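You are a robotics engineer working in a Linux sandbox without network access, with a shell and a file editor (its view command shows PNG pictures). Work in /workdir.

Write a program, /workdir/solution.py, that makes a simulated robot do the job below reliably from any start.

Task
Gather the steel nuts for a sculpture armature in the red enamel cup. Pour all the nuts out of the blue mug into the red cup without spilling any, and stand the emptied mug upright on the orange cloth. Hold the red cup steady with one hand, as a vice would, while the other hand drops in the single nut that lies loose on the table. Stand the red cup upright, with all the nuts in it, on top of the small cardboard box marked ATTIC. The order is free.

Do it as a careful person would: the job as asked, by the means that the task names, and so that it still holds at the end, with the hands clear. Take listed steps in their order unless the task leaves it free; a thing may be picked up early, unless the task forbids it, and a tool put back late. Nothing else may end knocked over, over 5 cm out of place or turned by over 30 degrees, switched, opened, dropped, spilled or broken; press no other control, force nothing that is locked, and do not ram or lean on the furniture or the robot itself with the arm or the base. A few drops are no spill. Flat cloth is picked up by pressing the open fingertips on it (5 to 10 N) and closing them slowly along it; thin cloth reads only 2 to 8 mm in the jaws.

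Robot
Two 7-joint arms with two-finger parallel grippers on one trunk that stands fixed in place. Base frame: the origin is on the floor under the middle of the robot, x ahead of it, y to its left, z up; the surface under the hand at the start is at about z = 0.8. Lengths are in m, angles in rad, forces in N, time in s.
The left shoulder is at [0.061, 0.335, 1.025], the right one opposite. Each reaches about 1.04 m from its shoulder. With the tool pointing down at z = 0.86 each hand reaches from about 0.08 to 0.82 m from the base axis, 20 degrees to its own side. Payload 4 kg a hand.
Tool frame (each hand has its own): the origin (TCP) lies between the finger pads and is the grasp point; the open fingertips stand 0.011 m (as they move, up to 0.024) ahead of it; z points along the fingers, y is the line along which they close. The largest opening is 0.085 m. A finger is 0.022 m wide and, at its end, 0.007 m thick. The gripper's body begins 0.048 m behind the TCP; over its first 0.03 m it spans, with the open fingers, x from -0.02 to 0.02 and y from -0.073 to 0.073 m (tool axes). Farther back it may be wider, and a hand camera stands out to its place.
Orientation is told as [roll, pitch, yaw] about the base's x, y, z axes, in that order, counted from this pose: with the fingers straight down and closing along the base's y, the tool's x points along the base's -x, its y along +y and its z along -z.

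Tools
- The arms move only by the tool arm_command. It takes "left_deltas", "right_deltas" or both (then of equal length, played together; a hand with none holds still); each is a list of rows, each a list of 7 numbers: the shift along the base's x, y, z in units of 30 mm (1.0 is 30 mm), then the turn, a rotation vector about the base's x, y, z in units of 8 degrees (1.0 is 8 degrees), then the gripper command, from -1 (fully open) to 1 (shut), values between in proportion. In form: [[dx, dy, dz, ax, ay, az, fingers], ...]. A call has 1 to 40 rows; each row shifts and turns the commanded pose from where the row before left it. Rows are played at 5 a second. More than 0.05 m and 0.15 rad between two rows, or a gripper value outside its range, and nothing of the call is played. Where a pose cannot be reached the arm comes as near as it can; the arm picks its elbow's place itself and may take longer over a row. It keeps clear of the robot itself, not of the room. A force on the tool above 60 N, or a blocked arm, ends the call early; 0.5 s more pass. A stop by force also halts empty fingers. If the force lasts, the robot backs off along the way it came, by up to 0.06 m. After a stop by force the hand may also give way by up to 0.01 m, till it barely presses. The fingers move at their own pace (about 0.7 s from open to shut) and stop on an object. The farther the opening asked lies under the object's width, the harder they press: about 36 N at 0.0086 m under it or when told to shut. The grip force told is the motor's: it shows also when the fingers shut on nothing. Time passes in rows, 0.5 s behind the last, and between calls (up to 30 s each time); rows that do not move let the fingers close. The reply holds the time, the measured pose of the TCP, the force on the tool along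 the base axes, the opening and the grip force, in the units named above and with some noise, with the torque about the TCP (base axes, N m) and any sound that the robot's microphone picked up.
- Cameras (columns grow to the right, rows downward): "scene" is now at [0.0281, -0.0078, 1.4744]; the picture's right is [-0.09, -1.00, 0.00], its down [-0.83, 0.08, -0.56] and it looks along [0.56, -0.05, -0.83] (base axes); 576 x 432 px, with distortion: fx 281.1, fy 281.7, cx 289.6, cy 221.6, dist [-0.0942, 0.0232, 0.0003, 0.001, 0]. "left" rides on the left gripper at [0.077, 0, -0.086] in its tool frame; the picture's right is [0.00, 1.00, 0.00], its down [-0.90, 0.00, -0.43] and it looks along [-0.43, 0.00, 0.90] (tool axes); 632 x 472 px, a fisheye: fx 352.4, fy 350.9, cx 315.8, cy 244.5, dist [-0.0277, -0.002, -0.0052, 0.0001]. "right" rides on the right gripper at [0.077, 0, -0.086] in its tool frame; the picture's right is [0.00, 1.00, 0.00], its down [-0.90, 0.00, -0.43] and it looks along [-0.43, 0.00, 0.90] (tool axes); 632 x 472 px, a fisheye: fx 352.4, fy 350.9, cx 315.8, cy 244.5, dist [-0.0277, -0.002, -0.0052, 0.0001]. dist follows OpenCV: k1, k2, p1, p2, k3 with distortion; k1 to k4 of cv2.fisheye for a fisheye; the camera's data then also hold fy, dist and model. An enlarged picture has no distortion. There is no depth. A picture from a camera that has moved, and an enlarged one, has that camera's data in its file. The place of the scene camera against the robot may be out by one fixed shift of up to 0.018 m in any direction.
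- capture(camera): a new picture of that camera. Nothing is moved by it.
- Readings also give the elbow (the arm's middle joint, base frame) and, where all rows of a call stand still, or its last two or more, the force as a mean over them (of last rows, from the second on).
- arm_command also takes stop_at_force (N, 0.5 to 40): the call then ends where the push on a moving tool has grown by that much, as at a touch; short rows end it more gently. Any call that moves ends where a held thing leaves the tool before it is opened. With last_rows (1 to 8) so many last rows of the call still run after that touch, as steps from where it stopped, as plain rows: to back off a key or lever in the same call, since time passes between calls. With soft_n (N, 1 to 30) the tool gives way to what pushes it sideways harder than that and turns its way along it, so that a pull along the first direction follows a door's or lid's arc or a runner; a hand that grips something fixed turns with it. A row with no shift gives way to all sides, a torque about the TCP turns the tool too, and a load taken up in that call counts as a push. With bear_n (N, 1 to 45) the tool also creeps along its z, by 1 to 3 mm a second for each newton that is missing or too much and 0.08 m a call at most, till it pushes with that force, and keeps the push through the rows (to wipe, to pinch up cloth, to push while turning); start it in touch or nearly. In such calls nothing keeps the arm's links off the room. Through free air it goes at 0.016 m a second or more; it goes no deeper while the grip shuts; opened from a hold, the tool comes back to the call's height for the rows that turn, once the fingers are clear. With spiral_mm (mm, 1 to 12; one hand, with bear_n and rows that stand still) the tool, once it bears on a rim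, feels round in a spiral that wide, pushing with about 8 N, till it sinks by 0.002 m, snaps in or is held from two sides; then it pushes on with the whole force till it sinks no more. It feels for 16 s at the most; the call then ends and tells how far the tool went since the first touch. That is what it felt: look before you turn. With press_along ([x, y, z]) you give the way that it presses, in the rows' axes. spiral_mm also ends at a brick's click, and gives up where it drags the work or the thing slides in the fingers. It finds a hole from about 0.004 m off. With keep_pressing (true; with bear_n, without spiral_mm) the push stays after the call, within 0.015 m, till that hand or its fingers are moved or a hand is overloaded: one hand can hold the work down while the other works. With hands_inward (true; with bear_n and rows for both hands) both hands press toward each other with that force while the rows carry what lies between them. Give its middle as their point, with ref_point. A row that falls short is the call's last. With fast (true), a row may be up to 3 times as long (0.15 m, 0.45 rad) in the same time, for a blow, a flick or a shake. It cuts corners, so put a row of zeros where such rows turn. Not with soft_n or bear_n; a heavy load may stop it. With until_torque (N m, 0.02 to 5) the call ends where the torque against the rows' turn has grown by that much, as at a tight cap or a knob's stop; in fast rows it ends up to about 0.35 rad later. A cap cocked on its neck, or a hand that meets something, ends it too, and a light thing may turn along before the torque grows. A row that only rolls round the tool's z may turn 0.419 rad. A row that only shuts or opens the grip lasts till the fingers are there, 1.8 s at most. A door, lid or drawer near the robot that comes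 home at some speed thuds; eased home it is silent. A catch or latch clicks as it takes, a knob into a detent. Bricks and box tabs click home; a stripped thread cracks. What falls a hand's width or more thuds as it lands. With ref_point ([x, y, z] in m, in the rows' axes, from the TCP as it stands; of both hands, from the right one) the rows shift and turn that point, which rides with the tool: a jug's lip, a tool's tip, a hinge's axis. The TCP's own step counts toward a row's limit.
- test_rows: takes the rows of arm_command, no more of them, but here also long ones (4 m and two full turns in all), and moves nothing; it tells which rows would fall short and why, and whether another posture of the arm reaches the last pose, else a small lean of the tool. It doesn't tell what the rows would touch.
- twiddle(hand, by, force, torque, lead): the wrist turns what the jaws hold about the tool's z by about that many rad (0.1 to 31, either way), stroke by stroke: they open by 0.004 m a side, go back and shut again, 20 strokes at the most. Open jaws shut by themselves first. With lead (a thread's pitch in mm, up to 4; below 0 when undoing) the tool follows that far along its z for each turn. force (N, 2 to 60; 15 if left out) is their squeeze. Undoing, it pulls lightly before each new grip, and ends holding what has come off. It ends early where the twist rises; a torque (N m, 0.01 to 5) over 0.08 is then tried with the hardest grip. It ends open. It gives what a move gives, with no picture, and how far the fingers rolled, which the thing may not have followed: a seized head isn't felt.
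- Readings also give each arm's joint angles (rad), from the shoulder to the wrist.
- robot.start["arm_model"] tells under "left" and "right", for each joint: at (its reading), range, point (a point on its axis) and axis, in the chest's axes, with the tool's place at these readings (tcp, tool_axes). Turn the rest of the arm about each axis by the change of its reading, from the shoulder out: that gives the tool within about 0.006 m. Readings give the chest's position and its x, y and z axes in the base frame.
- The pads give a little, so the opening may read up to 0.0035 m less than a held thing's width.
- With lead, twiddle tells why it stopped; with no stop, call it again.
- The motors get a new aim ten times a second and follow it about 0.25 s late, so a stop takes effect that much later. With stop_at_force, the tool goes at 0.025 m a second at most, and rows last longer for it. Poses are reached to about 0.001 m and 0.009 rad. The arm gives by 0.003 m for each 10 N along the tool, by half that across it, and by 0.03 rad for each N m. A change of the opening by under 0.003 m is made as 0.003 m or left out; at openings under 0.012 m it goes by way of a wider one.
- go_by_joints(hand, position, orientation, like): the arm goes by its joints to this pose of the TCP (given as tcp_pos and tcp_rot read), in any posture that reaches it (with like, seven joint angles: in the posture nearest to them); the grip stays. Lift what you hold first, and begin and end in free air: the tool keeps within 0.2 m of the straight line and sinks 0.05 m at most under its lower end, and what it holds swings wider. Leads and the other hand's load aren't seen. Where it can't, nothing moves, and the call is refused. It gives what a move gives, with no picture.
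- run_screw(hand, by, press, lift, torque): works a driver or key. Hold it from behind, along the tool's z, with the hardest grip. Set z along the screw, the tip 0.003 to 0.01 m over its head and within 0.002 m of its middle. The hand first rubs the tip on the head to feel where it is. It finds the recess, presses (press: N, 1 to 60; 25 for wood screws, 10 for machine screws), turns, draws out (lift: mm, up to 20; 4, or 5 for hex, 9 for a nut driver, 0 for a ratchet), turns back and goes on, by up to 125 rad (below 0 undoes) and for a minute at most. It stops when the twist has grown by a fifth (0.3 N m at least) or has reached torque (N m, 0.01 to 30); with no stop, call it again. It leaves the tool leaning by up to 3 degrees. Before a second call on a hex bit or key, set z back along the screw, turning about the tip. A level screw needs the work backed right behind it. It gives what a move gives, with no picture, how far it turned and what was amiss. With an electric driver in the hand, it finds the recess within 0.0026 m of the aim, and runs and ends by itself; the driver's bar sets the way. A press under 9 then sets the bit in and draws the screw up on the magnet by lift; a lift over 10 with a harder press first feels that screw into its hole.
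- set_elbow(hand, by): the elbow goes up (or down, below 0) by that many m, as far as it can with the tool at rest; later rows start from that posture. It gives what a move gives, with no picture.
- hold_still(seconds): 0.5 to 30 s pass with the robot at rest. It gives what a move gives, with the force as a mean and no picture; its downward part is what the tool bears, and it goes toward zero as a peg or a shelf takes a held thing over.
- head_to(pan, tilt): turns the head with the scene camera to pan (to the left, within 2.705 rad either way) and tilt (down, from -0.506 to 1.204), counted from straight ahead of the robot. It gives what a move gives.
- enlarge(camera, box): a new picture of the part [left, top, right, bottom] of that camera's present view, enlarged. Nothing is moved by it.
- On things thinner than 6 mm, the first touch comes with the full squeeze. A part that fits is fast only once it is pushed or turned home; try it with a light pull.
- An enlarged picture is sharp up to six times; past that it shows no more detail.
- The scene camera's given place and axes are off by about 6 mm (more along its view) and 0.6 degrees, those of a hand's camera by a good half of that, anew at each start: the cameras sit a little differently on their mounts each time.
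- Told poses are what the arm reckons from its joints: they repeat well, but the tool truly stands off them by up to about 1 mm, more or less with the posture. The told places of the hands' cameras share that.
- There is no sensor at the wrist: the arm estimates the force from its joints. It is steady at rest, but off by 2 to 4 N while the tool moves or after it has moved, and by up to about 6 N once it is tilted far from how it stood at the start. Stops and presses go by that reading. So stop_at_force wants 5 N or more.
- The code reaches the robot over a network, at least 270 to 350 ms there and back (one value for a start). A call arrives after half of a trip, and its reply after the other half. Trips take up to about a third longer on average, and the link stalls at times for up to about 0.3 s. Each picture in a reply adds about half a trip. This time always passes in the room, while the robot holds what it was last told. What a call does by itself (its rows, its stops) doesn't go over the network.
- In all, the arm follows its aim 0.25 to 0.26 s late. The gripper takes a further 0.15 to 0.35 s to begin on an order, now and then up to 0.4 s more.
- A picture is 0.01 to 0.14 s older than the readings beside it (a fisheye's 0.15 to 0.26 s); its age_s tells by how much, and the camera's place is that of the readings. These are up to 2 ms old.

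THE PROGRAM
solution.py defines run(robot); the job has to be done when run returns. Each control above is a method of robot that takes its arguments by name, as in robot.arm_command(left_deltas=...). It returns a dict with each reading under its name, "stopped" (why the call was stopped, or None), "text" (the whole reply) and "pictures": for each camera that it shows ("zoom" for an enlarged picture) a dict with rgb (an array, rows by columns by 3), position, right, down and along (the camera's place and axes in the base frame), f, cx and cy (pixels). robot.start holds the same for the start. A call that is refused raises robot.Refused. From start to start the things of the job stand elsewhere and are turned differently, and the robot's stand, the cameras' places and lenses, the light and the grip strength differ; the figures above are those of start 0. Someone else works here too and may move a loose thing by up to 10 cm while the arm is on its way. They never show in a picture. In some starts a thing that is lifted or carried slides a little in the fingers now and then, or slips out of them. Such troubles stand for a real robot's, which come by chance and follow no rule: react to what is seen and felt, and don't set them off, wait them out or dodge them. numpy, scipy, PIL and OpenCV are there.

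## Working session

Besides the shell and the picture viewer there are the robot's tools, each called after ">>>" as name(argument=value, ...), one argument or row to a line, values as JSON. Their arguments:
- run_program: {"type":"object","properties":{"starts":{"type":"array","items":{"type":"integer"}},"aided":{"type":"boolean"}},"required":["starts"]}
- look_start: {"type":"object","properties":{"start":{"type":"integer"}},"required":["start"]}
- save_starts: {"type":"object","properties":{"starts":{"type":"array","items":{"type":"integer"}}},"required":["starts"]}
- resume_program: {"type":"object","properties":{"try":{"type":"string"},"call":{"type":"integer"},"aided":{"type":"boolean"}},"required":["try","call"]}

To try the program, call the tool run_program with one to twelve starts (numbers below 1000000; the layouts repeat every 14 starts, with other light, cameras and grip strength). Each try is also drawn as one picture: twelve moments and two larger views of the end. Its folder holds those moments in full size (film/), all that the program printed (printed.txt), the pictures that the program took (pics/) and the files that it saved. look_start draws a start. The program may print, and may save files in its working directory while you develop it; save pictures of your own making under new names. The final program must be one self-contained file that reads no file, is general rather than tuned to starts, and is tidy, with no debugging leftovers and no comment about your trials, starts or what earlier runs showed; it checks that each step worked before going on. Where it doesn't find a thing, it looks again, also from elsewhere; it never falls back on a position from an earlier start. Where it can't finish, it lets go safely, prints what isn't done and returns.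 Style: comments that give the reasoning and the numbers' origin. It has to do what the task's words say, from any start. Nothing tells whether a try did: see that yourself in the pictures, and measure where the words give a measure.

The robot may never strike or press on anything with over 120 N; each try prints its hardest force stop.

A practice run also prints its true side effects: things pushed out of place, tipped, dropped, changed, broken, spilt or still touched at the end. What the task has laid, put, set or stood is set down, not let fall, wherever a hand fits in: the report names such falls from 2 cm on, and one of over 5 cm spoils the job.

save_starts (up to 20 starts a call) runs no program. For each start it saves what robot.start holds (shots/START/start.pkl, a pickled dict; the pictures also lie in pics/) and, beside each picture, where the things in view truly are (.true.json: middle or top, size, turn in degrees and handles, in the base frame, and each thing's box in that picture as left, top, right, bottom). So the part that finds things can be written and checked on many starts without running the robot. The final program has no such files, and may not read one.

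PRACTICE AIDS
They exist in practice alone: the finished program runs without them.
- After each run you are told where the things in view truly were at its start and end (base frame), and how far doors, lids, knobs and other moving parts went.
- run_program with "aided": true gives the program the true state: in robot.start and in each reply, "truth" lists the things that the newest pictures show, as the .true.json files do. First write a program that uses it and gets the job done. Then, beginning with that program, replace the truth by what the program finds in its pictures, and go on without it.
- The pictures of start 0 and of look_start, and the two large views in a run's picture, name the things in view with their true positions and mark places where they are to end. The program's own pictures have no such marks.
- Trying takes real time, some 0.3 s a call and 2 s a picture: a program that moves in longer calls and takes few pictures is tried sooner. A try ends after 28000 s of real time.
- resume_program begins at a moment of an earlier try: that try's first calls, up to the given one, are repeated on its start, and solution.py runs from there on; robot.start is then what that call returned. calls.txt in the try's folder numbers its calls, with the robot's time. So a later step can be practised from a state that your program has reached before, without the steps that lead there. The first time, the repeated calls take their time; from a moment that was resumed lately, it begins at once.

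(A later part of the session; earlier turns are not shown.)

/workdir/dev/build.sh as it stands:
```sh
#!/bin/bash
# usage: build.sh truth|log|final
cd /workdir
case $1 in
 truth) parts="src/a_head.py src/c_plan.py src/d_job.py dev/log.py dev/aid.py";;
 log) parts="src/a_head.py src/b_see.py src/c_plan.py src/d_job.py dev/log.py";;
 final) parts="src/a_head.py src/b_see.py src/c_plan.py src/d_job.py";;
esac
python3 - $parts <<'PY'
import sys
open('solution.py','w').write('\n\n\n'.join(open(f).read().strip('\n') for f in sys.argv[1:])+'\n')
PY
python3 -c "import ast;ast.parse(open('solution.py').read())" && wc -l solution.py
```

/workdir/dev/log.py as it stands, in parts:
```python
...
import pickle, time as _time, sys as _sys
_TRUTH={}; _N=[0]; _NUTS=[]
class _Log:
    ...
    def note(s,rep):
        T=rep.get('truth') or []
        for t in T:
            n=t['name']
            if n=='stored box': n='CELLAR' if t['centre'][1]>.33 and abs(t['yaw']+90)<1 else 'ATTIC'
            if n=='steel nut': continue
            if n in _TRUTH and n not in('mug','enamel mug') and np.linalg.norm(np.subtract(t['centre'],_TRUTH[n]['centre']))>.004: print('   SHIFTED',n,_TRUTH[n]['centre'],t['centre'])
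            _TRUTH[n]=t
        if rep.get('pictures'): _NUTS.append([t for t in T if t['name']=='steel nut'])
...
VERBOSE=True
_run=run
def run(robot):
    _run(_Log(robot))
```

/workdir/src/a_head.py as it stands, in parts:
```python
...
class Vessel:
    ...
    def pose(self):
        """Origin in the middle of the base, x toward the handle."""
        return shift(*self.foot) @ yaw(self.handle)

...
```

>>> run_program(
  starts=[1,2,3],
  aided=true,
)

```text
start 1: the program ran to its end; ended at 261 s after 157 calls; force stops 0; side effects: none; picture: runs/005_start1/film.png
truly, at the start (base frame, m): mug middle [0.43, 0.028, 0.847], turned 90.0 degrees; enamel mug middle [0.43, 0.195, 0.84], turned 90.0 degrees; steel nut middle [0.43, 0.024, 0.811], turned 90.0 degrees; duster middle [0.727, -0.148, 0.801], its own corners [[0.822, -0.235, 0.801], [0.815, -0.058, 0.801], [0.638, -0.064, 0.801], [0.644, -0.24, 0.801]], 100% lying open; steel nut middle [0.679, 0.027, 0.804], turned -81.0 degrees; stored box middle [0.849, 0.132, 0.85], turned 94.0 degrees; moisture meter switch middle [0.45, 0.353, 0.833], slid to 0.0 (shut 0.0, open 0.022); moisture meter middle [0.469, 0.312, 0.812], turned -70.0 degrees; stuffed envelope middle [0.45, -0.19, 0.812], turned -90.0 degrees; stuffed envelope middle [0.45, -0.19, 0.804], turned -90.0 degrees
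truly, at the end (base frame, m): mug middle [0.746, -0.152, 0.848], turned -10.0 degrees; enamel mug middle [0.865, 0.139, 0.94], turned 44.0 degrees; duster middle [0.727, -0.148, 0.801], its own corners [[0.822, -0.235, 0.801], [0.815, -0.058, 0.801], [0.638, -0.063, 0.801], [0.644, -0.24, 0.801]], 100% lying open; stored box middle [0.849, 0.132, 0.85], turned 94.0 degrees; cash box key middle [0.635, -0.4, 0.901], turned 90.0 degrees; cash box lock middle [0.635, -0.4, 0.877], turned to -0.0 degrees (shut 0.0, open 90.0); moisture meter switch middle [0.45, 0.353, 0.833], slid to 0.0 (shut 0.0, open 0.022); cash box lid middle [0.688, -0.4, 0.878], turned to -0.0 degrees (shut 0.0, open 100.0); moisture meter middle [0.469, 0.312, 0.812], turned -70.0 degrees; cash box middle [0.69, -0.4, 0.83], turned -90.0 degrees; stored box middle [0.73, 0.46, 0.85], turned -90.0 degrees; stuffed envelope middle [0.45, -0.19, 0.812], turned -90.0 degrees; stuffed envelope middle [0.45, -0.19, 0.804], turned -90.0 degrees
truly, parts that move: moisture meter switch slides from 0 (shut) to 22 (open) mm: 0 at the start, 0 to 0 on the way, 0 at the end; cash box lid turns from 0 (shut) to 100 (open) degrees: -0 at the start, -0 to -0 on the way, -0 at the end; cash box lock turns from 0 (shut) to 90 (open) degrees: -0 at the start, -0 to -0 on the way, -0 at the end
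w's line, as far along as th
   SHIFTED stuffed envelope [0.45, -0.19, 0.804] [0.45, -0.19, 0.812]
   SHIFTED stuffed envelope [0.45, -0.19, 0.812] [0.45, -0.19, 0.804]
   250.4 l set_down<stand<advance                       [0.8445, 0.0957, 0.9829] F [-0.3, 0.8, -0.2] gap 0.0088 q [0.21, 0.93, -0.46, 0.9, 0.87, 0.83, 2.34] stopped in row 3 (left hand): the force on the tool changed by as much as was asked; the commanded pose now lies on the row's line, as far along as th
   SHIFTED stuffed envelope [0.45, -0.19, 0.804] [0.45, -0.19, 0.812]
   SHIFTED stuffed envelope [0.45, -0.19, 0.812] [0.45, -0.19, 0.804]
     p80 left mug[0.746, -0.152, 0.848] enamel[0.862, 0.142, 0.943]t7
   SHIFTED stuffed envelope [0.45, -0.19, 0.804] [0.45, -0.19, 0.812]
   SHIFTED stuffed envelope [0.45, -0.19, 0.812] [0.45, -0.19, 0.804]
   252.2 l set_jaws<let_go<set_down<stand<advance       [0.8453, 0.0966, 0.9823] F [-0.3, 1.5, -1.9] gap 0.0388 q [0.2, 0.93, -0.46, 0.91, 0.87, 0.82, 2.34]
   SHIFTED stuffed envelope [0.45, -0.19, 0.804] [0.45, -0.19, 0.812]
   SHIFTED stuffed envelope [0.45, -0.19, 0.812] [0.45, -0.19, 0.804]
   253.8 l withdraw<let_go<set_down<stand<advance       [0.8131, 0.0965, 1.0203] F [-0.6, 1.8, -0.3] gap 0.0388 q [0.2, 0.82, -0.47, 1.0, 0.86, 0.84, 2.31]
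   SHIFTED stuffed envelope [0.45, -0.19, 0.804] [0.45, -0.19, 0.812]
   SHIFTED stuffed envelope [0.45, -0.19, 0.812] [0.45, -0.19, 0.804]
   255.0 l withdraw<let_go<set_down<stand<advance       [0.8123, 0.0959, 1.101] F [-0.5, 1.5, -1.0] gap 0.0388 q [0.21, 0.8, -0.52, 0.79, 0.79, 1.05, 2.47]
   SHIFTED stuffed envelope [0.45, -0.19, 0.804] [0.45, -0.19, 0.812]
   SHIFTED stuffed envelope [0.45, -0.19, 0.812] [0.45, -0.19, 0.804]
   259.8 l travel<park<survey<advance                   [0.5, 0.4005, 1.1201] F [1.0, 1.7, -1.5] gap 0.0388 q [-0.69, 0.52, -0.24, 1.18, -0.51, 1.77, 2.01]
   SHIFTED stuffed envelope [0.45, -0.19, 0.804] [0.45, -0.19, 0.812]
   SHIFTED stuffed envelope [0.45, -0.19, 0.812] [0.45, -0.19, 0.804]
     p81 scene mug[0.746, -0.152, 0.848] enamel[0.865, 0.139, 0.94]
   SHIFTED stuffed envelope [0.45, -0.19, 0.804] [0.45, -0.19, 0.812]
   SHIFTED stuffed envelope [0.45, -0.19, 0.812] [0.45, -0.19, 0.804]
     p82 left mug[0.746, -0.152, 0.848] enamel[0.865, 0.139, 0.94]
   SHIFTED stuffed envelope [0.45, -0.19, 0.804] [0.45, -0.19, 0.812]
   SHIFTED stuffed envelope [0.45, -0.19, 0.812] [0.45, -0.19, 0.804]
     p83 right mug[0.746, -0.152, 0.848] enamel[0.865, 0.139, 0.94]
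DONE

start 2: the program ran to its end; ended at 233 s after 129 calls; force stops 0; side effects: none; picture: runs/005_start2/film.png
truly, at the start (base frame, m): mug middle [0.413, -0.082, 0.847], turned 90.0 degrees; enamel mug middle [0.279, 0.045, 0.84], turned -71.0 degrees; steel nut middle [0.413, -0.086, 0.811], turned 90.0 degrees; steel nut middle [0.413, -0.114, 0.811], turned 90.0 degrees; duster middle [0.627, -0.148, 0.801], its own corners [[0.722, -0.235, 0.801], [0.715, -0.058, 0.801], [0.538, -0.064, 0.801], [0.544, -0.24, 0.801]], 100% lying open; steel nut middle [0.324, -0.076, 0.804], turned -20.0 degrees; stored box middle [0.721, 0.053, 0.85], turned 169.0 degrees; cash box key middle [0.535, -0.4, 0.901], turned 90.0 degrees; stuffed envelope middle [0.433, -0.3, 0.812], turned -90.0 degrees; cash box lock middle [0.535, -0.4, 0.877], turned to -0.0 degrees (shut 0.0, open 90.0); stuffed envelope middle [0.433, -0.3, 0.804], turned -90.0 degrees; cash box lid middle [0.588, -0.4, 0.878], turned to -0.0 degrees (shut 0.0, open 100.0); moisture meter switch middle [0.433, 0.243, 0.833], slid to 0.0 (shut 0.0, open 0.022); moisture meter middle [0.452, 0.202, 0.812], turned -70.0 degrees; cash box middle [0.59, -0.4, 0.83], turned -90.0 degrees
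truly, at the end (base frame, m): mug middle [0.643, -0.143, 0.848], turned 15.0 degrees; enamel mug middle [0.732, 0.051, 0.94], turned 2.0 degrees; duster middle [0.627, -0.148, 0.801], its own corners [[0.722, -0.235, 0.801], [0.715, -0.058, 0.801], [0.538, -0.064, 0.801], [0.544, -0.24, 0.801]], 100% lying open; stored box middle [0.721, 0.053, 0.85], turned 169.0 degrees; cash box key middle [0.535, -0.4, 0.901], turned 90.0 degrees; cash box lock middle [0.535, -0.4, 0.877], turned to -0.0 degrees (shut 0.0, open 90.0); cash box lid middle [0.588, -0.4, 0.878], turned to -0.0 degrees (shut 0.0, open 100.0); cash box middle [0.59, -0.4, 0.83], turned -90.0 degrees; stuffed envelope middle [0.433, -0.3, 0.812], turned -90.0 degrees; moisture meter switch middle [0.433, 0.243, 0.833], slid to 0.0 (shut 0.0, open 0.022); stuffed envelope middle [0.433, -0.3, 0.804], turned -90.0 degrees; stored box middle [0.713, 0.35, 0.85], turned -90.0 degrees; moisture meter middle [0.452, 0.202, 0.812], turned -70.0 degrees
truly, parts that move: cash box lock turns from 0 (shut) to 90 (open) degrees: -0 at the start, -0 to -0 on the way, -0 at the end; cash box lid turns from 0 (shut) to 100 (open) degrees: -0 at the start, -0 to -0 on the way, -0 at the end; moisture meter switch slides from 0 (shut) to 22 (open) mm: 0 at the start, 0 to 0 on the way, 0 at the end
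enamel[0.733, 0.052, 0.962]t4
   SHIFTED stuffed envelope [0.433, -0.3, 0.804] [0.433, -0.3, 0.812]
   SHIFTED stuffed envelope [0.433, -0.3, 0.812] [0.433, -0.3, 0.804]
   215.3 l set_down<stand<advance                       [0.684, 0.0466, 0.981] F [1.1, -0.9, -1.6] gap 0.0084 q [0.3, 0.76, 0.15, 1.08, -0.62, 1.12, -1.8] stopped in row 5 (left hand): the force on the tool changed by as much as was asked; the commanded pose now lies on the row's line, as far along as th
   SHIFTED stuffed envelope [0.433, -0.3, 0.804] [0.433, -0.3, 0.812]
   SHIFTED stuffed envelope [0.433, -0.3, 0.812] [0.433, -0.3, 0.804]
     p66 left mug[0.643, -0.143, 0.848] enamel[0.734, 0.052, 0.941]t4
   SHIFTED stuffed envelope [0.433, -0.3, 0.804] [0.433, -0.3, 0.812]
   SHIFTED stuffed envelope [0.433, -0.3, 0.812] [0.433, -0.3, 0.804]
   217.2 l set_jaws<let_go<set_down<stand<advance       [0.6841, 0.0466, 0.981] F [1.4, -1.6, -1.8] gap 0.0384 q [0.3, 0.77, 0.15, 1.06, -0.62, 1.13, -1.81]
   SHIFTED stuffed envelope [0.433, -0.3, 0.804] [0.433, -0.3, 0.812]
   SHIFTED stuffed envelope [0.433, -0.3, 0.812] [0.433, -0.3, 0.804]
   218.6 l withdraw<let_go<set_down<stand<advance       [0.6765, 0.071, 1.0239] F [3.8, -3.3, 0.0] gap 0.0384 q [0.26, 0.71, 0.16, 1.03, -0.61, 1.23, -1.83]
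   SHIFTED stuffed envelope [0.433, -0.3, 0.804] [0.433, -0.3, 0.812]
   SHIFTED stuffed envelope [0.433, -0.3, 0.812] [0.433, -0.3, 0.804]
   219.8 l withdraw<let_go<set_down<stand<advance       [0.6766, 0.0712, 1.1037] F [2.8, -2.6, 0.7] gap 0.0384 q [0.26, 0.7, 0.17, 0.8, -0.58, 1.44, -1.95]
   SHIFTED stuffed envelope [0.433, -0.3, 0.804] [0.433, -0.3, 0.812]
   SHIFTED stuffed envelope [0.433, -0.3, 0.812] [0.433, -0.3, 0.804]
   231.4 l travel<park<survey<advance                   [0.5, 0.4002, 1.1196] F [3.8, -2.1, 0.5] gap 0.0384 q [-0.63, 0.51, -0.13, 1.18, 2.59, -1.8, -1.11]
   SHIFTED stuffed envelope [0.433, -0.3, 0.804] [0.433, -0.3, 0.812]
   SHIFTED stuffed envelope [0.433, -0.3, 0.812] [0.433, -0.3, 0.804]
     p67 scene mug[0.643, -0.143, 0.848] enamel[0.732, 0.051, 0.94]
   SHIFTED stuffed envelope [0.433, -0.3, 0.804] [0.433, -0.3, 0.812]
   SHIFTED stuffed envelope [0.433, -0.3, 0.812] [0.433, -0.3, 0.804]
     p68 left mug[0.643, -0.143, 0.848] enamel[0.732, 0.051, 0.94]
   SHIFTED stuffed envelope [0.433, -0.3, 0.804] [0.433, -0.3, 0.812]
   SHIFTED stuffed envelope [0.433, -0.3, 0.812] [0.433, -0.3, 0.804]
     p69 right mug[0.643, -0.143, 0.848] enamel[0.732, 0.051, 0.94]
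DONE

start 3: the program ran to its end; ended at 245 s after 129 calls; force stops 0; side effects: none; picture: runs/005_start3/film.png
truly, at the start (base frame, m): mug middle [0.451, -0.082, 0.847], turned 90.0 degrees; enamel mug middle [0.532, 0.056, 0.84], turned 1.0 degrees; steel nut middle [0.451, -0.086, 0.811], turned 90.0 degrees; duster middle [0.677, -0.148, 0.801], its own corners [[0.772, -0.235, 0.801], [0.765, -0.058, 0.801], [0.588, -0.064, 0.801], [0.594, -0.24, 0.801]], 100% lying open; steel nut middle [0.577, -0.034, 0.804], turned -50.0 degrees; stored box middle [0.718, 0.101, 0.85], turned 82.0 degrees; moisture meter switch middle [0.471, 0.243, 0.833], slid to 0.0 (shut 0.0, open 0.022); moisture meter middle [0.49, 0.202, 0.812], turned -70.0 degrees; stuffed envelope middle [0.471, -0.3, 0.812], turned -90.0 degrees; stuffed envelope middle [0.471, -0.3, 0.804], turned -90.0 degrees; cash box key middle [0.585, -0.4, 0.901], turned 90.0 degrees
truly, at the end (base frame, m): mug middle [0.695, -0.144, 0.848], turned 15.0 degrees; enamel mug middle [0.728, 0.105, 0.94], turned 27.0 degrees; duster middle [0.677, -0.148, 0.801], its own corners [[0.772, -0.235, 0.801], [0.765, -0.058, 0.801], [0.588, -0.064, 0.801], [0.594, -0.24, 0.801]], 100% lying open; stored box middle [0.718, 0.101, 0.85], turned 82.0 degrees; cash box key middle [0.585, -0.4, 0.901], turned 90.0 degrees; cash box lid middle [0.638, -0.4, 0.878], turned to -0.0 degrees (shut 0.0, open 100.0); stuffed envelope middle [0.471, -0.3, 0.812], turned -90.0 degrees; moisture meter switch middle [0.471, 0.243, 0.833], slid to 0.0 (shut 0.0, open 0.022); stuffed envelope middle [0.471, -0.3, 0.804], turned -90.0 degrees; cash box middle [0.64, -0.4, 0.83], turned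 -90.0 degrees; moisture meter middle [0.49, 0.202, 0.812], turned -70.0 degrees; stored box middle [0.751, 0.35, 0.85], turned -90.0 degrees
truly, parts that move: moisture meter switch slides from 0 (shut) to 22 (open) mm: 0 at the start, 0 to 0 on the way, 0 at the end; cash box lock turns from 0 (shut) to 90 (open) degrees: -0 at the start, -0 to -0 on the way, -0 at the end; cash box lid turns from 0 (shut) to 100 (open) degrees: -0 at the start, -0 to -0 on the way, -0 at the end
.731, 0.107, 0.962]t5
   SHIFTED stuffed envelope [0.471, -0.3, 0.804] [0.471, -0.3, 0.812]
   SHIFTED stuffed envelope [0.471, -0.3, 0.812] [0.471, -0.3, 0.804]
   230.2 l set_down<stand<advance                       [0.6827, 0.0969, 0.9815] F [-0.6, 0.0, 1.6] gap 0.0092 q [0.04, 0.72, -0.06, 1.25, 2.41, -1.02, 1.58] stopped in row 5 (left hand): the force on the tool changed by as much as was asked; the commanded pose now lies on the row's line, as far along as th
   SHIFTED stuffed envelope [0.471, -0.3, 0.804] [0.471, -0.3, 0.812]
   SHIFTED stuffed envelope [0.471, -0.3, 0.812] [0.471, -0.3, 0.804]
     p66 left mug[0.695, -0.144, 0.848] enamel[0.731, 0.108, 0.941]t4
   SHIFTED stuffed envelope [0.471, -0.3, 0.804] [0.471, -0.3, 0.812]
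   SHIFTED stuffed envelope [0.471, -0.3, 0.812] [0.471, -0.3, 0.804]
   232.4 l set_jaws<let_go<set_down<stand<advance       [0.6827, 0.0962, 0.9812] F [0.0, -0.6, 1.6] gap 0.0391 q [0.04, 0.73, -0.06, 1.24, 2.41, -1.03, 1.57]
   SHIFTED stuffed envelope [0.471, -0.3, 0.804] [0.471, -0.3, 0.812]
   SHIFTED stuffed envelope [0.471, -0.3, 0.812] [0.471, -0.3, 0.804]
   233.9 l withdraw<let_go<set_down<stand<advance       [0.6735, 0.1269, 1.0198] F [0.5, 0.2, 1.1] gap 0.0391 q [-0.0, 0.67, -0.04, 1.22, 2.42, -1.13, 1.57]
   SHIFTED stuffed envelope [0.471, -0.3, 0.804] [0.471, -0.3, 0.812]
   SHIFTED stuffed envelope [0.471, -0.3, 0.812] [0.471, -0.3, 0.804]
   235.2 l withdraw<let_go<set_down<stand<advance       [0.6736, 0.1271, 1.0997] F [0.8, 0.8, 0.4] gap 0.0391 q [0.01, 0.63, -0.01, 1.03, 2.46, -1.31, 1.42]
   SHIFTED stuffed envelope [0.471, -0.3, 0.804] [0.471, -0.3, 0.812]
   SHIFTED stuffed envelope [0.471, -0.3, 0.812] [0.471, -0.3, 0.804]
   243.5 l travel<park<survey<advance                   [0.5004, 0.3997, 1.1198] F [-0.1, 1.7, 1.4] gap 0.0391 q [-0.62, 0.51, -0.13, 1.18, 2.59, -1.79, -1.1]
   SHIFTED stuffed envelope [0.471, -0.3, 0.804] [0.471, -0.3, 0.812]
   SHIFTED stuffed envelope [0.471, -0.3, 0.812] [0.471, -0.3, 0.804]
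     p67 scene mug[0.695, -0.144, 0.848] enamel[0.728, 0.105, 0.94]
   SHIFTED stuffed envelope [0.471, -0.3, 0.804] [0.471, -0.3, 0.812]
   SHIFTED stuffed envelope [0.471, -0.3, 0.812] [0.471, -0.3, 0.804]
     p68 left mug[0.695, -0.144, 0.848] enamel[0.728, 0.105, 0.94]
   SHIFTED stuffed envelope [0.471, -0.3, 0.804] [0.471, -0.3, 0.812]
   SHIFTED stuffed envelope [0.471, -0.3, 0.812] [0.471, -0.3, 0.804]
     p69 right mug[0.695, -0.144, 0.848] enamel[0.728, 0.105, 0.94]
DONE
```

```bash
cd /workdir; sed -i "s/n not in('mug','enamel mug')/n not in('mug','enamel mug','stuffed envelope')/" dev/log.py; grep -v "stuffed envelope" runs/005_start1/printed.txt | sed -e 's/<advance//' -e 's/  */ /g' -e 's/ q \[[^]]*\]//' | cut -c1-200 | grep -v -E "p[0-9]+ (left|right)" | head -120
```

```text
 8.1 l travel<park<survey [0.4998, 0.4006, 1.1201] F [0.5, 0.3, 0.3] gap 0.0853
 12.3 r travel<park<survey [0.4999, -0.4002, 1.1199] F [0.9, 1.8, -1.7] gap 0.0853
 p4 scene mug[0.43, 0.028, 0.847] enamel[0.43, 0.195, 0.84] steel [0.43, 0.024, 0.811] steel [0.679, 0.027, 0.804]
 28.5 r travel<reach<clamp<take<take_mug [0.4517, -0.0719, 1.0603] F [0.7, 1.0, -2.3] gap 0.0853
 30.5 r move<reach<clamp<take<take_mug [0.4518, -0.0726, 0.9096] F [0.4, 1.8, -1.1] gap 0.0853
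 32.4 r move<reach<clamp<take<take_mug [0.4413, -0.0333, 0.8909] F [-0.3, 1.1, -1.2] gap 0.0853
 35.4 r move<reach<clamp<take<take_mug [0.4306, 0.0068, 0.8726] F [1.1, 0.8, -1.3] gap 0.0853
 37.8 r set_jaws<clamp<take<take_mug [0.4312, 0.0064, 0.873] F [0.8, 0.7, -1.4] gap 0.0792
 p12 scene mug[0.43, 0.028, 0.847] enamel[0.43, 0.195, 0.84] steel [0.43, 0.024, 0.811] steel [0.43, -0.004, 0.811] steel [0.679, 0.027, 0.804]
 42.6 r move<pour [0.5145, 0.092, 0.9172] F [-0.2, 1.2, -5.9] gap 0.0792
 47.8 r move<pour [0.4934, 0.1967, 0.9499] F [-0.6, 0.2, -4.3] gap 0.0792
 56.2 r move<pour [0.4313, 0.1829, 0.9424] F [1.4, 1.2, -5.4] gap 0.0792
 57.8 r wait<pour [0.4313, 0.1821, 0.943] F [1.4, 1.5, -5.6] gap 0.0792
 66.1 r move<pour [0.5143, 0.0934, 0.9174] F [-0.3, 2.2, -4.9] gap 0.0789
 p19 scene mug[0.521, 0.115, 0.892]t3 enamel[0.43, 0.195, 0.84] steel [0.427, 0.201, 0.814]t90 steel [0.457, 0.184, 0.814]t90 steel [0.679, 0.027, 0.804]
 73.6 r move<stand [0.7253, -0.1488, 0.9185] F [1.5, 2.2, -3.3] gap 0.0772
 p22 scene mug[0.747, -0.151, 0.891]t3 enamel[0.43, 0.195, 0.84] steel [0.427, 0.201, 0.814]t90 steel [0.457, 0.184, 0.814]t90 steel [0.679, 0.027, 0.804]
 76.4 r move<stand [0.7242, -0.1494, 0.9181] F [1.7, 1.9, -4.2] gap 0.0772
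 p25 scene mug[0.746, -0.152, 0.891]t3 enamel[0.43, 0.195, 0.84] steel [0.427, 0.201, 0.814]t90 steel [0.457, 0.184, 0.814]t90 steel [0.679, 0.027, 0.804]
 80.7 r set_down<stand [0.7249, -0.1493, 0.8772] F [2.1, 1.5, -2.7] gap 0.0772 stopped in row 8 (right hand): the force on the tool changed by as much as was asked; the commanded pose now lies on the 
 82.6 r set_jaws<let_go<set_down<stand [0.7243, -0.1494, 0.8776] F [1.9, 1.5, -1.4] gap 0.0853
 84.0 r withdraw<let_go<set_down<stand [0.6805, -0.1614, 0.8988] F [2.3, 2.2, -1.6] gap 0.0853
 85.6 r withdraw<let_go<set_down<stand [0.6801, -0.1614, 1.0599] F [1.9, 2.3, -1.7] gap 0.0853
 93.1 r travel<park<survey [0.5, -0.4005, 1.12] F [1.4, 0.7, -1.5] gap 0.0853
 p29 scene mug[0.746, -0.152, 0.848] enamel[0.43, 0.195, 0.84] steel [0.427, 0.201, 0.814]t90 steel [0.457, 0.184, 0.814]t90 steel [0.679, 0.027, 0.804]
 96.2 r set_jaws<reach<take_nut [0.5001, -0.4004, 1.12] F [1.4, 0.7, -1.4] gap 0.0405
 102.5 r travel<reach<take_nut [0.6566, 0.0088, 1.0596] F [2.1, -0.3, -0.4] gap 0.0405
 104.7 r move<reach<take_nut [0.6569, 0.0086, 0.9142] F [0.9, 0.7, -0.4] gap 0.0405
 106.6 r move<reach<take_nut [0.6645, 0.0165, 0.8686] F [1.7, 0.4, 0.0] gap 0.0405
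 109.6 r move<reach<take_nut [0.6752, 0.0232, 0.8271] F [0.5, 0.0, 0.2] gap 0.0405
 111.7 r set_jaws<take_nut [0.6751, 0.0233, 0.8271] F [0.5, -0.1, 0.2] gap 0.019
 114.0 r move<take_nut [0.6666, 0.0169, 0.9497] F [1.8, 1.7, -2.1] gap 0.019
 p36 scene mug[0.746, -0.152, 0.848] enamel[0.43, 0.195, 0.84] steel [0.427, 0.201, 0.814]t90 steel [0.457, 0.184, 0.814]t90 steel [0.671, 0.02, 0.928]t1
 123.3 r move<drop_in [0.5196, 0.0456, 0.9386] F [0.3, 1.3, -1.4] gap 0.019
 124.9 l set_jaws<reach<clamp<drop_in [0.4999, 0.4002, 1.1201] F [0.3, 2.1, -1.1] gap 0.0405
 134.2 l travel<reach<clamp<drop_in [0.4111, 0.2536, 1.0596] F [0.7, 1.5, 0.1] gap 0.0405
 136.1 l move<reach<clamp<drop_in [0.4111, 0.2525, 0.9392] F [0.9, 1.1, 1.5] gap 0.0405
 138.1 l move<reach<clamp<drop_in [0.4026, 0.222, 0.9089] F [1.2, 3.2, 0.2] gap 0.0405
 141.2 l move<reach<clamp<drop_in [0.3946, 0.1909, 0.8756] F [1.1, 2.6, 0.4] gap 0.0405
 143.3 l set_jaws<clamp<drop_in [0.395, 0.191, 0.8765] F [1.9, 2.4, 1.6] gap 0.0116
 145.5 r move<drop_in [0.4617, 0.1248, 0.9387] F [0.6, -0.3, -2.4] gap 0.019
 149.6 r move<drop_in [0.4375, 0.1605, 0.8831] F [1.3, 0.1, -0.5] gap 0.019
 p47 scene mug[0.746, -0.152, 0.848] enamel[0.431, 0.192, 0.84] steel [0.428, 0.199, 0.814]t90 steel [0.43, 0.172, 0.865]t24
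 152.3 r set_jaws<drop_in [0.4381, 0.161, 0.8839] F [2.5, 2.3, -0.6] gap 0.0309
 153.9 r wait<drop_in [0.4382, 0.1609, 0.884] F [2.0, 2.6, -0.9] gap 0.0309
 155.5 r move<drop_in [0.4625, 0.1236, 0.9389] F [0.5, 1.1, -2.6] gap 0.0313
 157.8 r move<drop_in [0.519, 0.0466, 0.939] F [0.3, 1.7, -1.1] gap 0.0313
 159.4 l set_jaws<let_go<drop_in [0.395, 0.1915, 0.8755] F [1.0, 1.4, -0.5] gap 0.0415
 160.8 l withdraw<let_go<drop_in [0.4038, 0.2266, 0.9112] F [0.5, 0.7, -0.6] gap 0.0415
 162.4 l withdraw<let_go<drop_in [0.4037, 0.2263, 1.0599] F [0.6, 1.5, -0.7] gap 0.0415
 171.8 l travel<park<survey [0.4994, 0.4002, 1.1201] F [0.5, 0.6, -0.5] gap 0.0415
 173.4 r withdraw<park<survey [0.5375, 0.0212, 0.9784] F [0.7, 1.0, -3.1] gap 0.0313
 175.4 r withdraw<park<survey [0.5371, 0.0217, 1.0589] F [0.2, -0.3, -1.9] gap 0.0313
 179.0 r travel<park<survey [0.5003, -0.3997, 1.1201] F [0.6, 0.7, -1.3] gap 0.0313
 p49 scene mug[0.746, -0.152, 0.848] enamel[0.431, 0.193, 0.84] steel [0.428, 0.199, 0.814]t90 steel [0.457, 0.183, 0.814]t90 steel [0.43, 0.173, 0.808]
 184.0 l set_jaws<reach<clamp<take<take_cup [0.4997, 0.4002, 1.12] F [0.3, 1.8, -1.1] gap 0.0415
 188.9 l travel<reach<clamp<take<take_cup [0.4136, 0.1076, 1.0599] F [-0.4, 1.3, 0.1] gap 0.0415
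 190.9 l move<reach<clamp<take<take_cup [0.4133, 0.108, 0.9451] F [-0.3, 0.0, 1.2] gap 0.0415
 192.7 l move<reach<clamp<take<take_cup [0.4344, 0.1278, 0.9105] F [-0.3, -0.6, 0.1] gap 0.0415
 195.8 l move<reach<clamp<take<take_cup [0.4541, 0.1477, 0.8758] F [-1.1, 0.5, 0.4] gap 0.0415
 198.4 l set_jaws<clamp<take<take_cup [0.4541, 0.148, 0.877] F [-1.7, 0.8, 3.7] gap 0.0105
 p57 scene mug[0.746, -0.152, 0.848] enamel[0.431, 0.192, 0.84]t1 steel [0.428, 0.199, 0.814]t89
 203.2 l move<stand [0.5431, 0.1341, 0.9212] F [-1.7, 1.4, -1.0] gap 0.0 stopped in row 8 (left hand): the held thing left the tool; the commanded pose is now the measured one
Setback: the left hand did not get there: stopped in row 8 (left hand): the held thing left the tool; the commanded pose is now the measured one
 205.0 r wait<recover [0.5004, -0.3998, 1.1202] F [0.8, 0.9, -0.7] gap 0.0313
 p60 scene mug[0.746, -0.152, 0.848] enamel[0.499, 0.186, 0.84]
 207.8 l set_jaws<let_go<recover [0.5432, 0.1341, 0.9212] F [-1.4, 1.0, -0.5] gap 0.0299
 209.2 l withdraw<let_go<recover [0.5164, 0.1156, 0.9605] F [-0.8, 1.2, -0.7] gap 0.0299
 210.6 l withdraw<let_go<recover [0.5164, 0.1156, 1.0591] F [-0.9, 0.3, -0.6] gap 0.0299
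 215.5 l travel<park<survey [0.5003, 0.4008, 1.1202] F [1.4, 1.2, -0.4] gap 0.0299
 p63 scene mug[0.746, -0.152, 0.848] enamel[0.499, 0.186, 0.84]
 220.0 l set_jaws<reach<clamp<take<take_cup [0.5003, 0.4004, 1.12] F [1.4, 1.2, -0.4] gap 0.0401
 224.7 l travel<reach<clamp<take<take_cup [0.4844, 0.1002, 1.0601] F [0.4, 0.8, -0.5] gap 0.0401
 226.6 l move<reach<clamp<take<take_cup [0.484, 0.1007, 0.9439] F [-0.6, 0.4, -0.2] gap 0.0401
 228.4 l move<reach<clamp<take<take_cup [0.5052, 0.1209, 0.9117] F [-1.0, 0.4, 0.7] gap 0.0401
 231.6 l move<reach<clamp<take<take_cup [0.5255, 0.142, 0.8762] F [-0.5, 0.0, 0.7] gap 0.0401
 233.6 l set_jaws<clamp<take<take_cup [0.5254, 0.1416, 0.8768] F [-0.8, 0.5, 3.0] gap 0.0099
 p71 scene mug[0.746, -0.152, 0.848] enamel[0.501, 0.185, 0.84]t1
 240.3 l move<stand [0.7112, 0.0372, 0.9217] F [-1.3, 0.9, -2.7] gap 0.0088
 p74 scene mug[0.746, -0.152, 0.848] enamel[0.713, 0.085, 0.881]t8
 245.3 l move<stand [0.8452, 0.0968, 1.0027] F [-0.1, 1.2, -2.1] gap 0.0088
 p77 scene mug[0.746, -0.152, 0.848] enamel[0.862, 0.142, 0.962]t7
 248.9 l set_down<stand [0.8448, 0.0958, 0.9834] F [0.0, 1.2, -0.4] gap 0.0088 stopped in row 5 (left hand): the force on the tool changed by as much as was asked; the commanded pose now lies on the r
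 250.4 l set_down<stand [0.8445, 0.0957, 0.9829] F [-0.3, 0.8, -0.2] gap 0.0088 stopped in row 3 (left hand): the force on the tool changed by as much as was asked; the commanded pose now lies on the 
 252.2 l set_jaws<let_go<set_down<stand [0.8453, 0.0966, 0.9823] F [-0.3, 1.5, -1.9] gap 0.0388
 253.8 l withdraw<let_go<set_down<stand [0.8131, 0.0965, 1.0203] F [-0.6, 1.8, -0.3] gap 0.0388
 255.0 l withdraw<let_go<set_down<stand [0.8123, 0.0959, 1.101] F [-0.5, 1.5, -1.0] gap 0.0388
 259.8 l travel<park<survey [0.5, 0.4005, 1.1201] F [1.0, 1.7, -1.5] gap 0.0388
 p81 scene mug[0.746, -0.152, 0.848] enamel[0.865, 0.139, 0.94]
DONE
```

View /workdir/runs/005_start2/film.png

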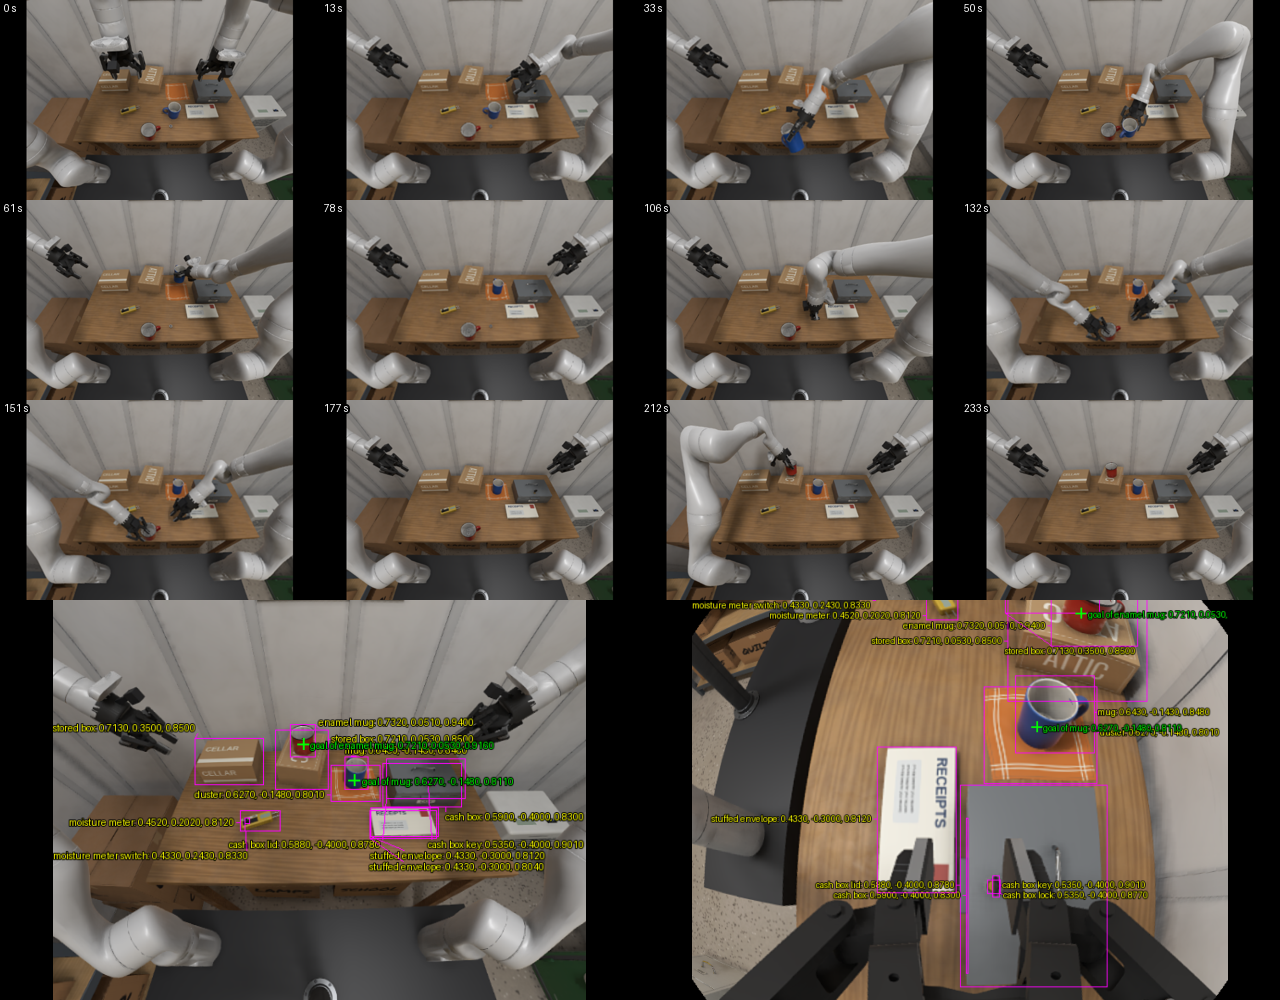

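```bash
cd /workdir; python3 - <<'EOF'
l=open('dev/log.py').read()
l=l.replace("_TRUTH={};","""_LOGF=[None]
def _say(*a):
    if _LOGF[0] is None: _LOGF[0]=open('log.txt','w')
    _LOGF[0].write(' '.join(map(str,a))+'\\n'); _LOGF[0].flush()
_TRUTH={};""")
l=l.replace("print(","_say(")
l=l.replace("_run=run\n","""import builtins as _b
def print(*a):
    _b.print(*a); _say('>>>',*a)
_run=run
""")
open('dev/log.py','w').write(l)
EOF
cat > dev/show.sh <<'EOF'
#!/bin/bash
sed -e 's/<advance//' -e 's/  */ /g' -e 's/ q \[[^]]*\]//' -e 's/the commanded pose.*//' $1/log.txt | cut -c1-${2:-210}
EOF
chmod +x dev/show.sh; dev/build.sh truth
```

```text
953 solution.py
```

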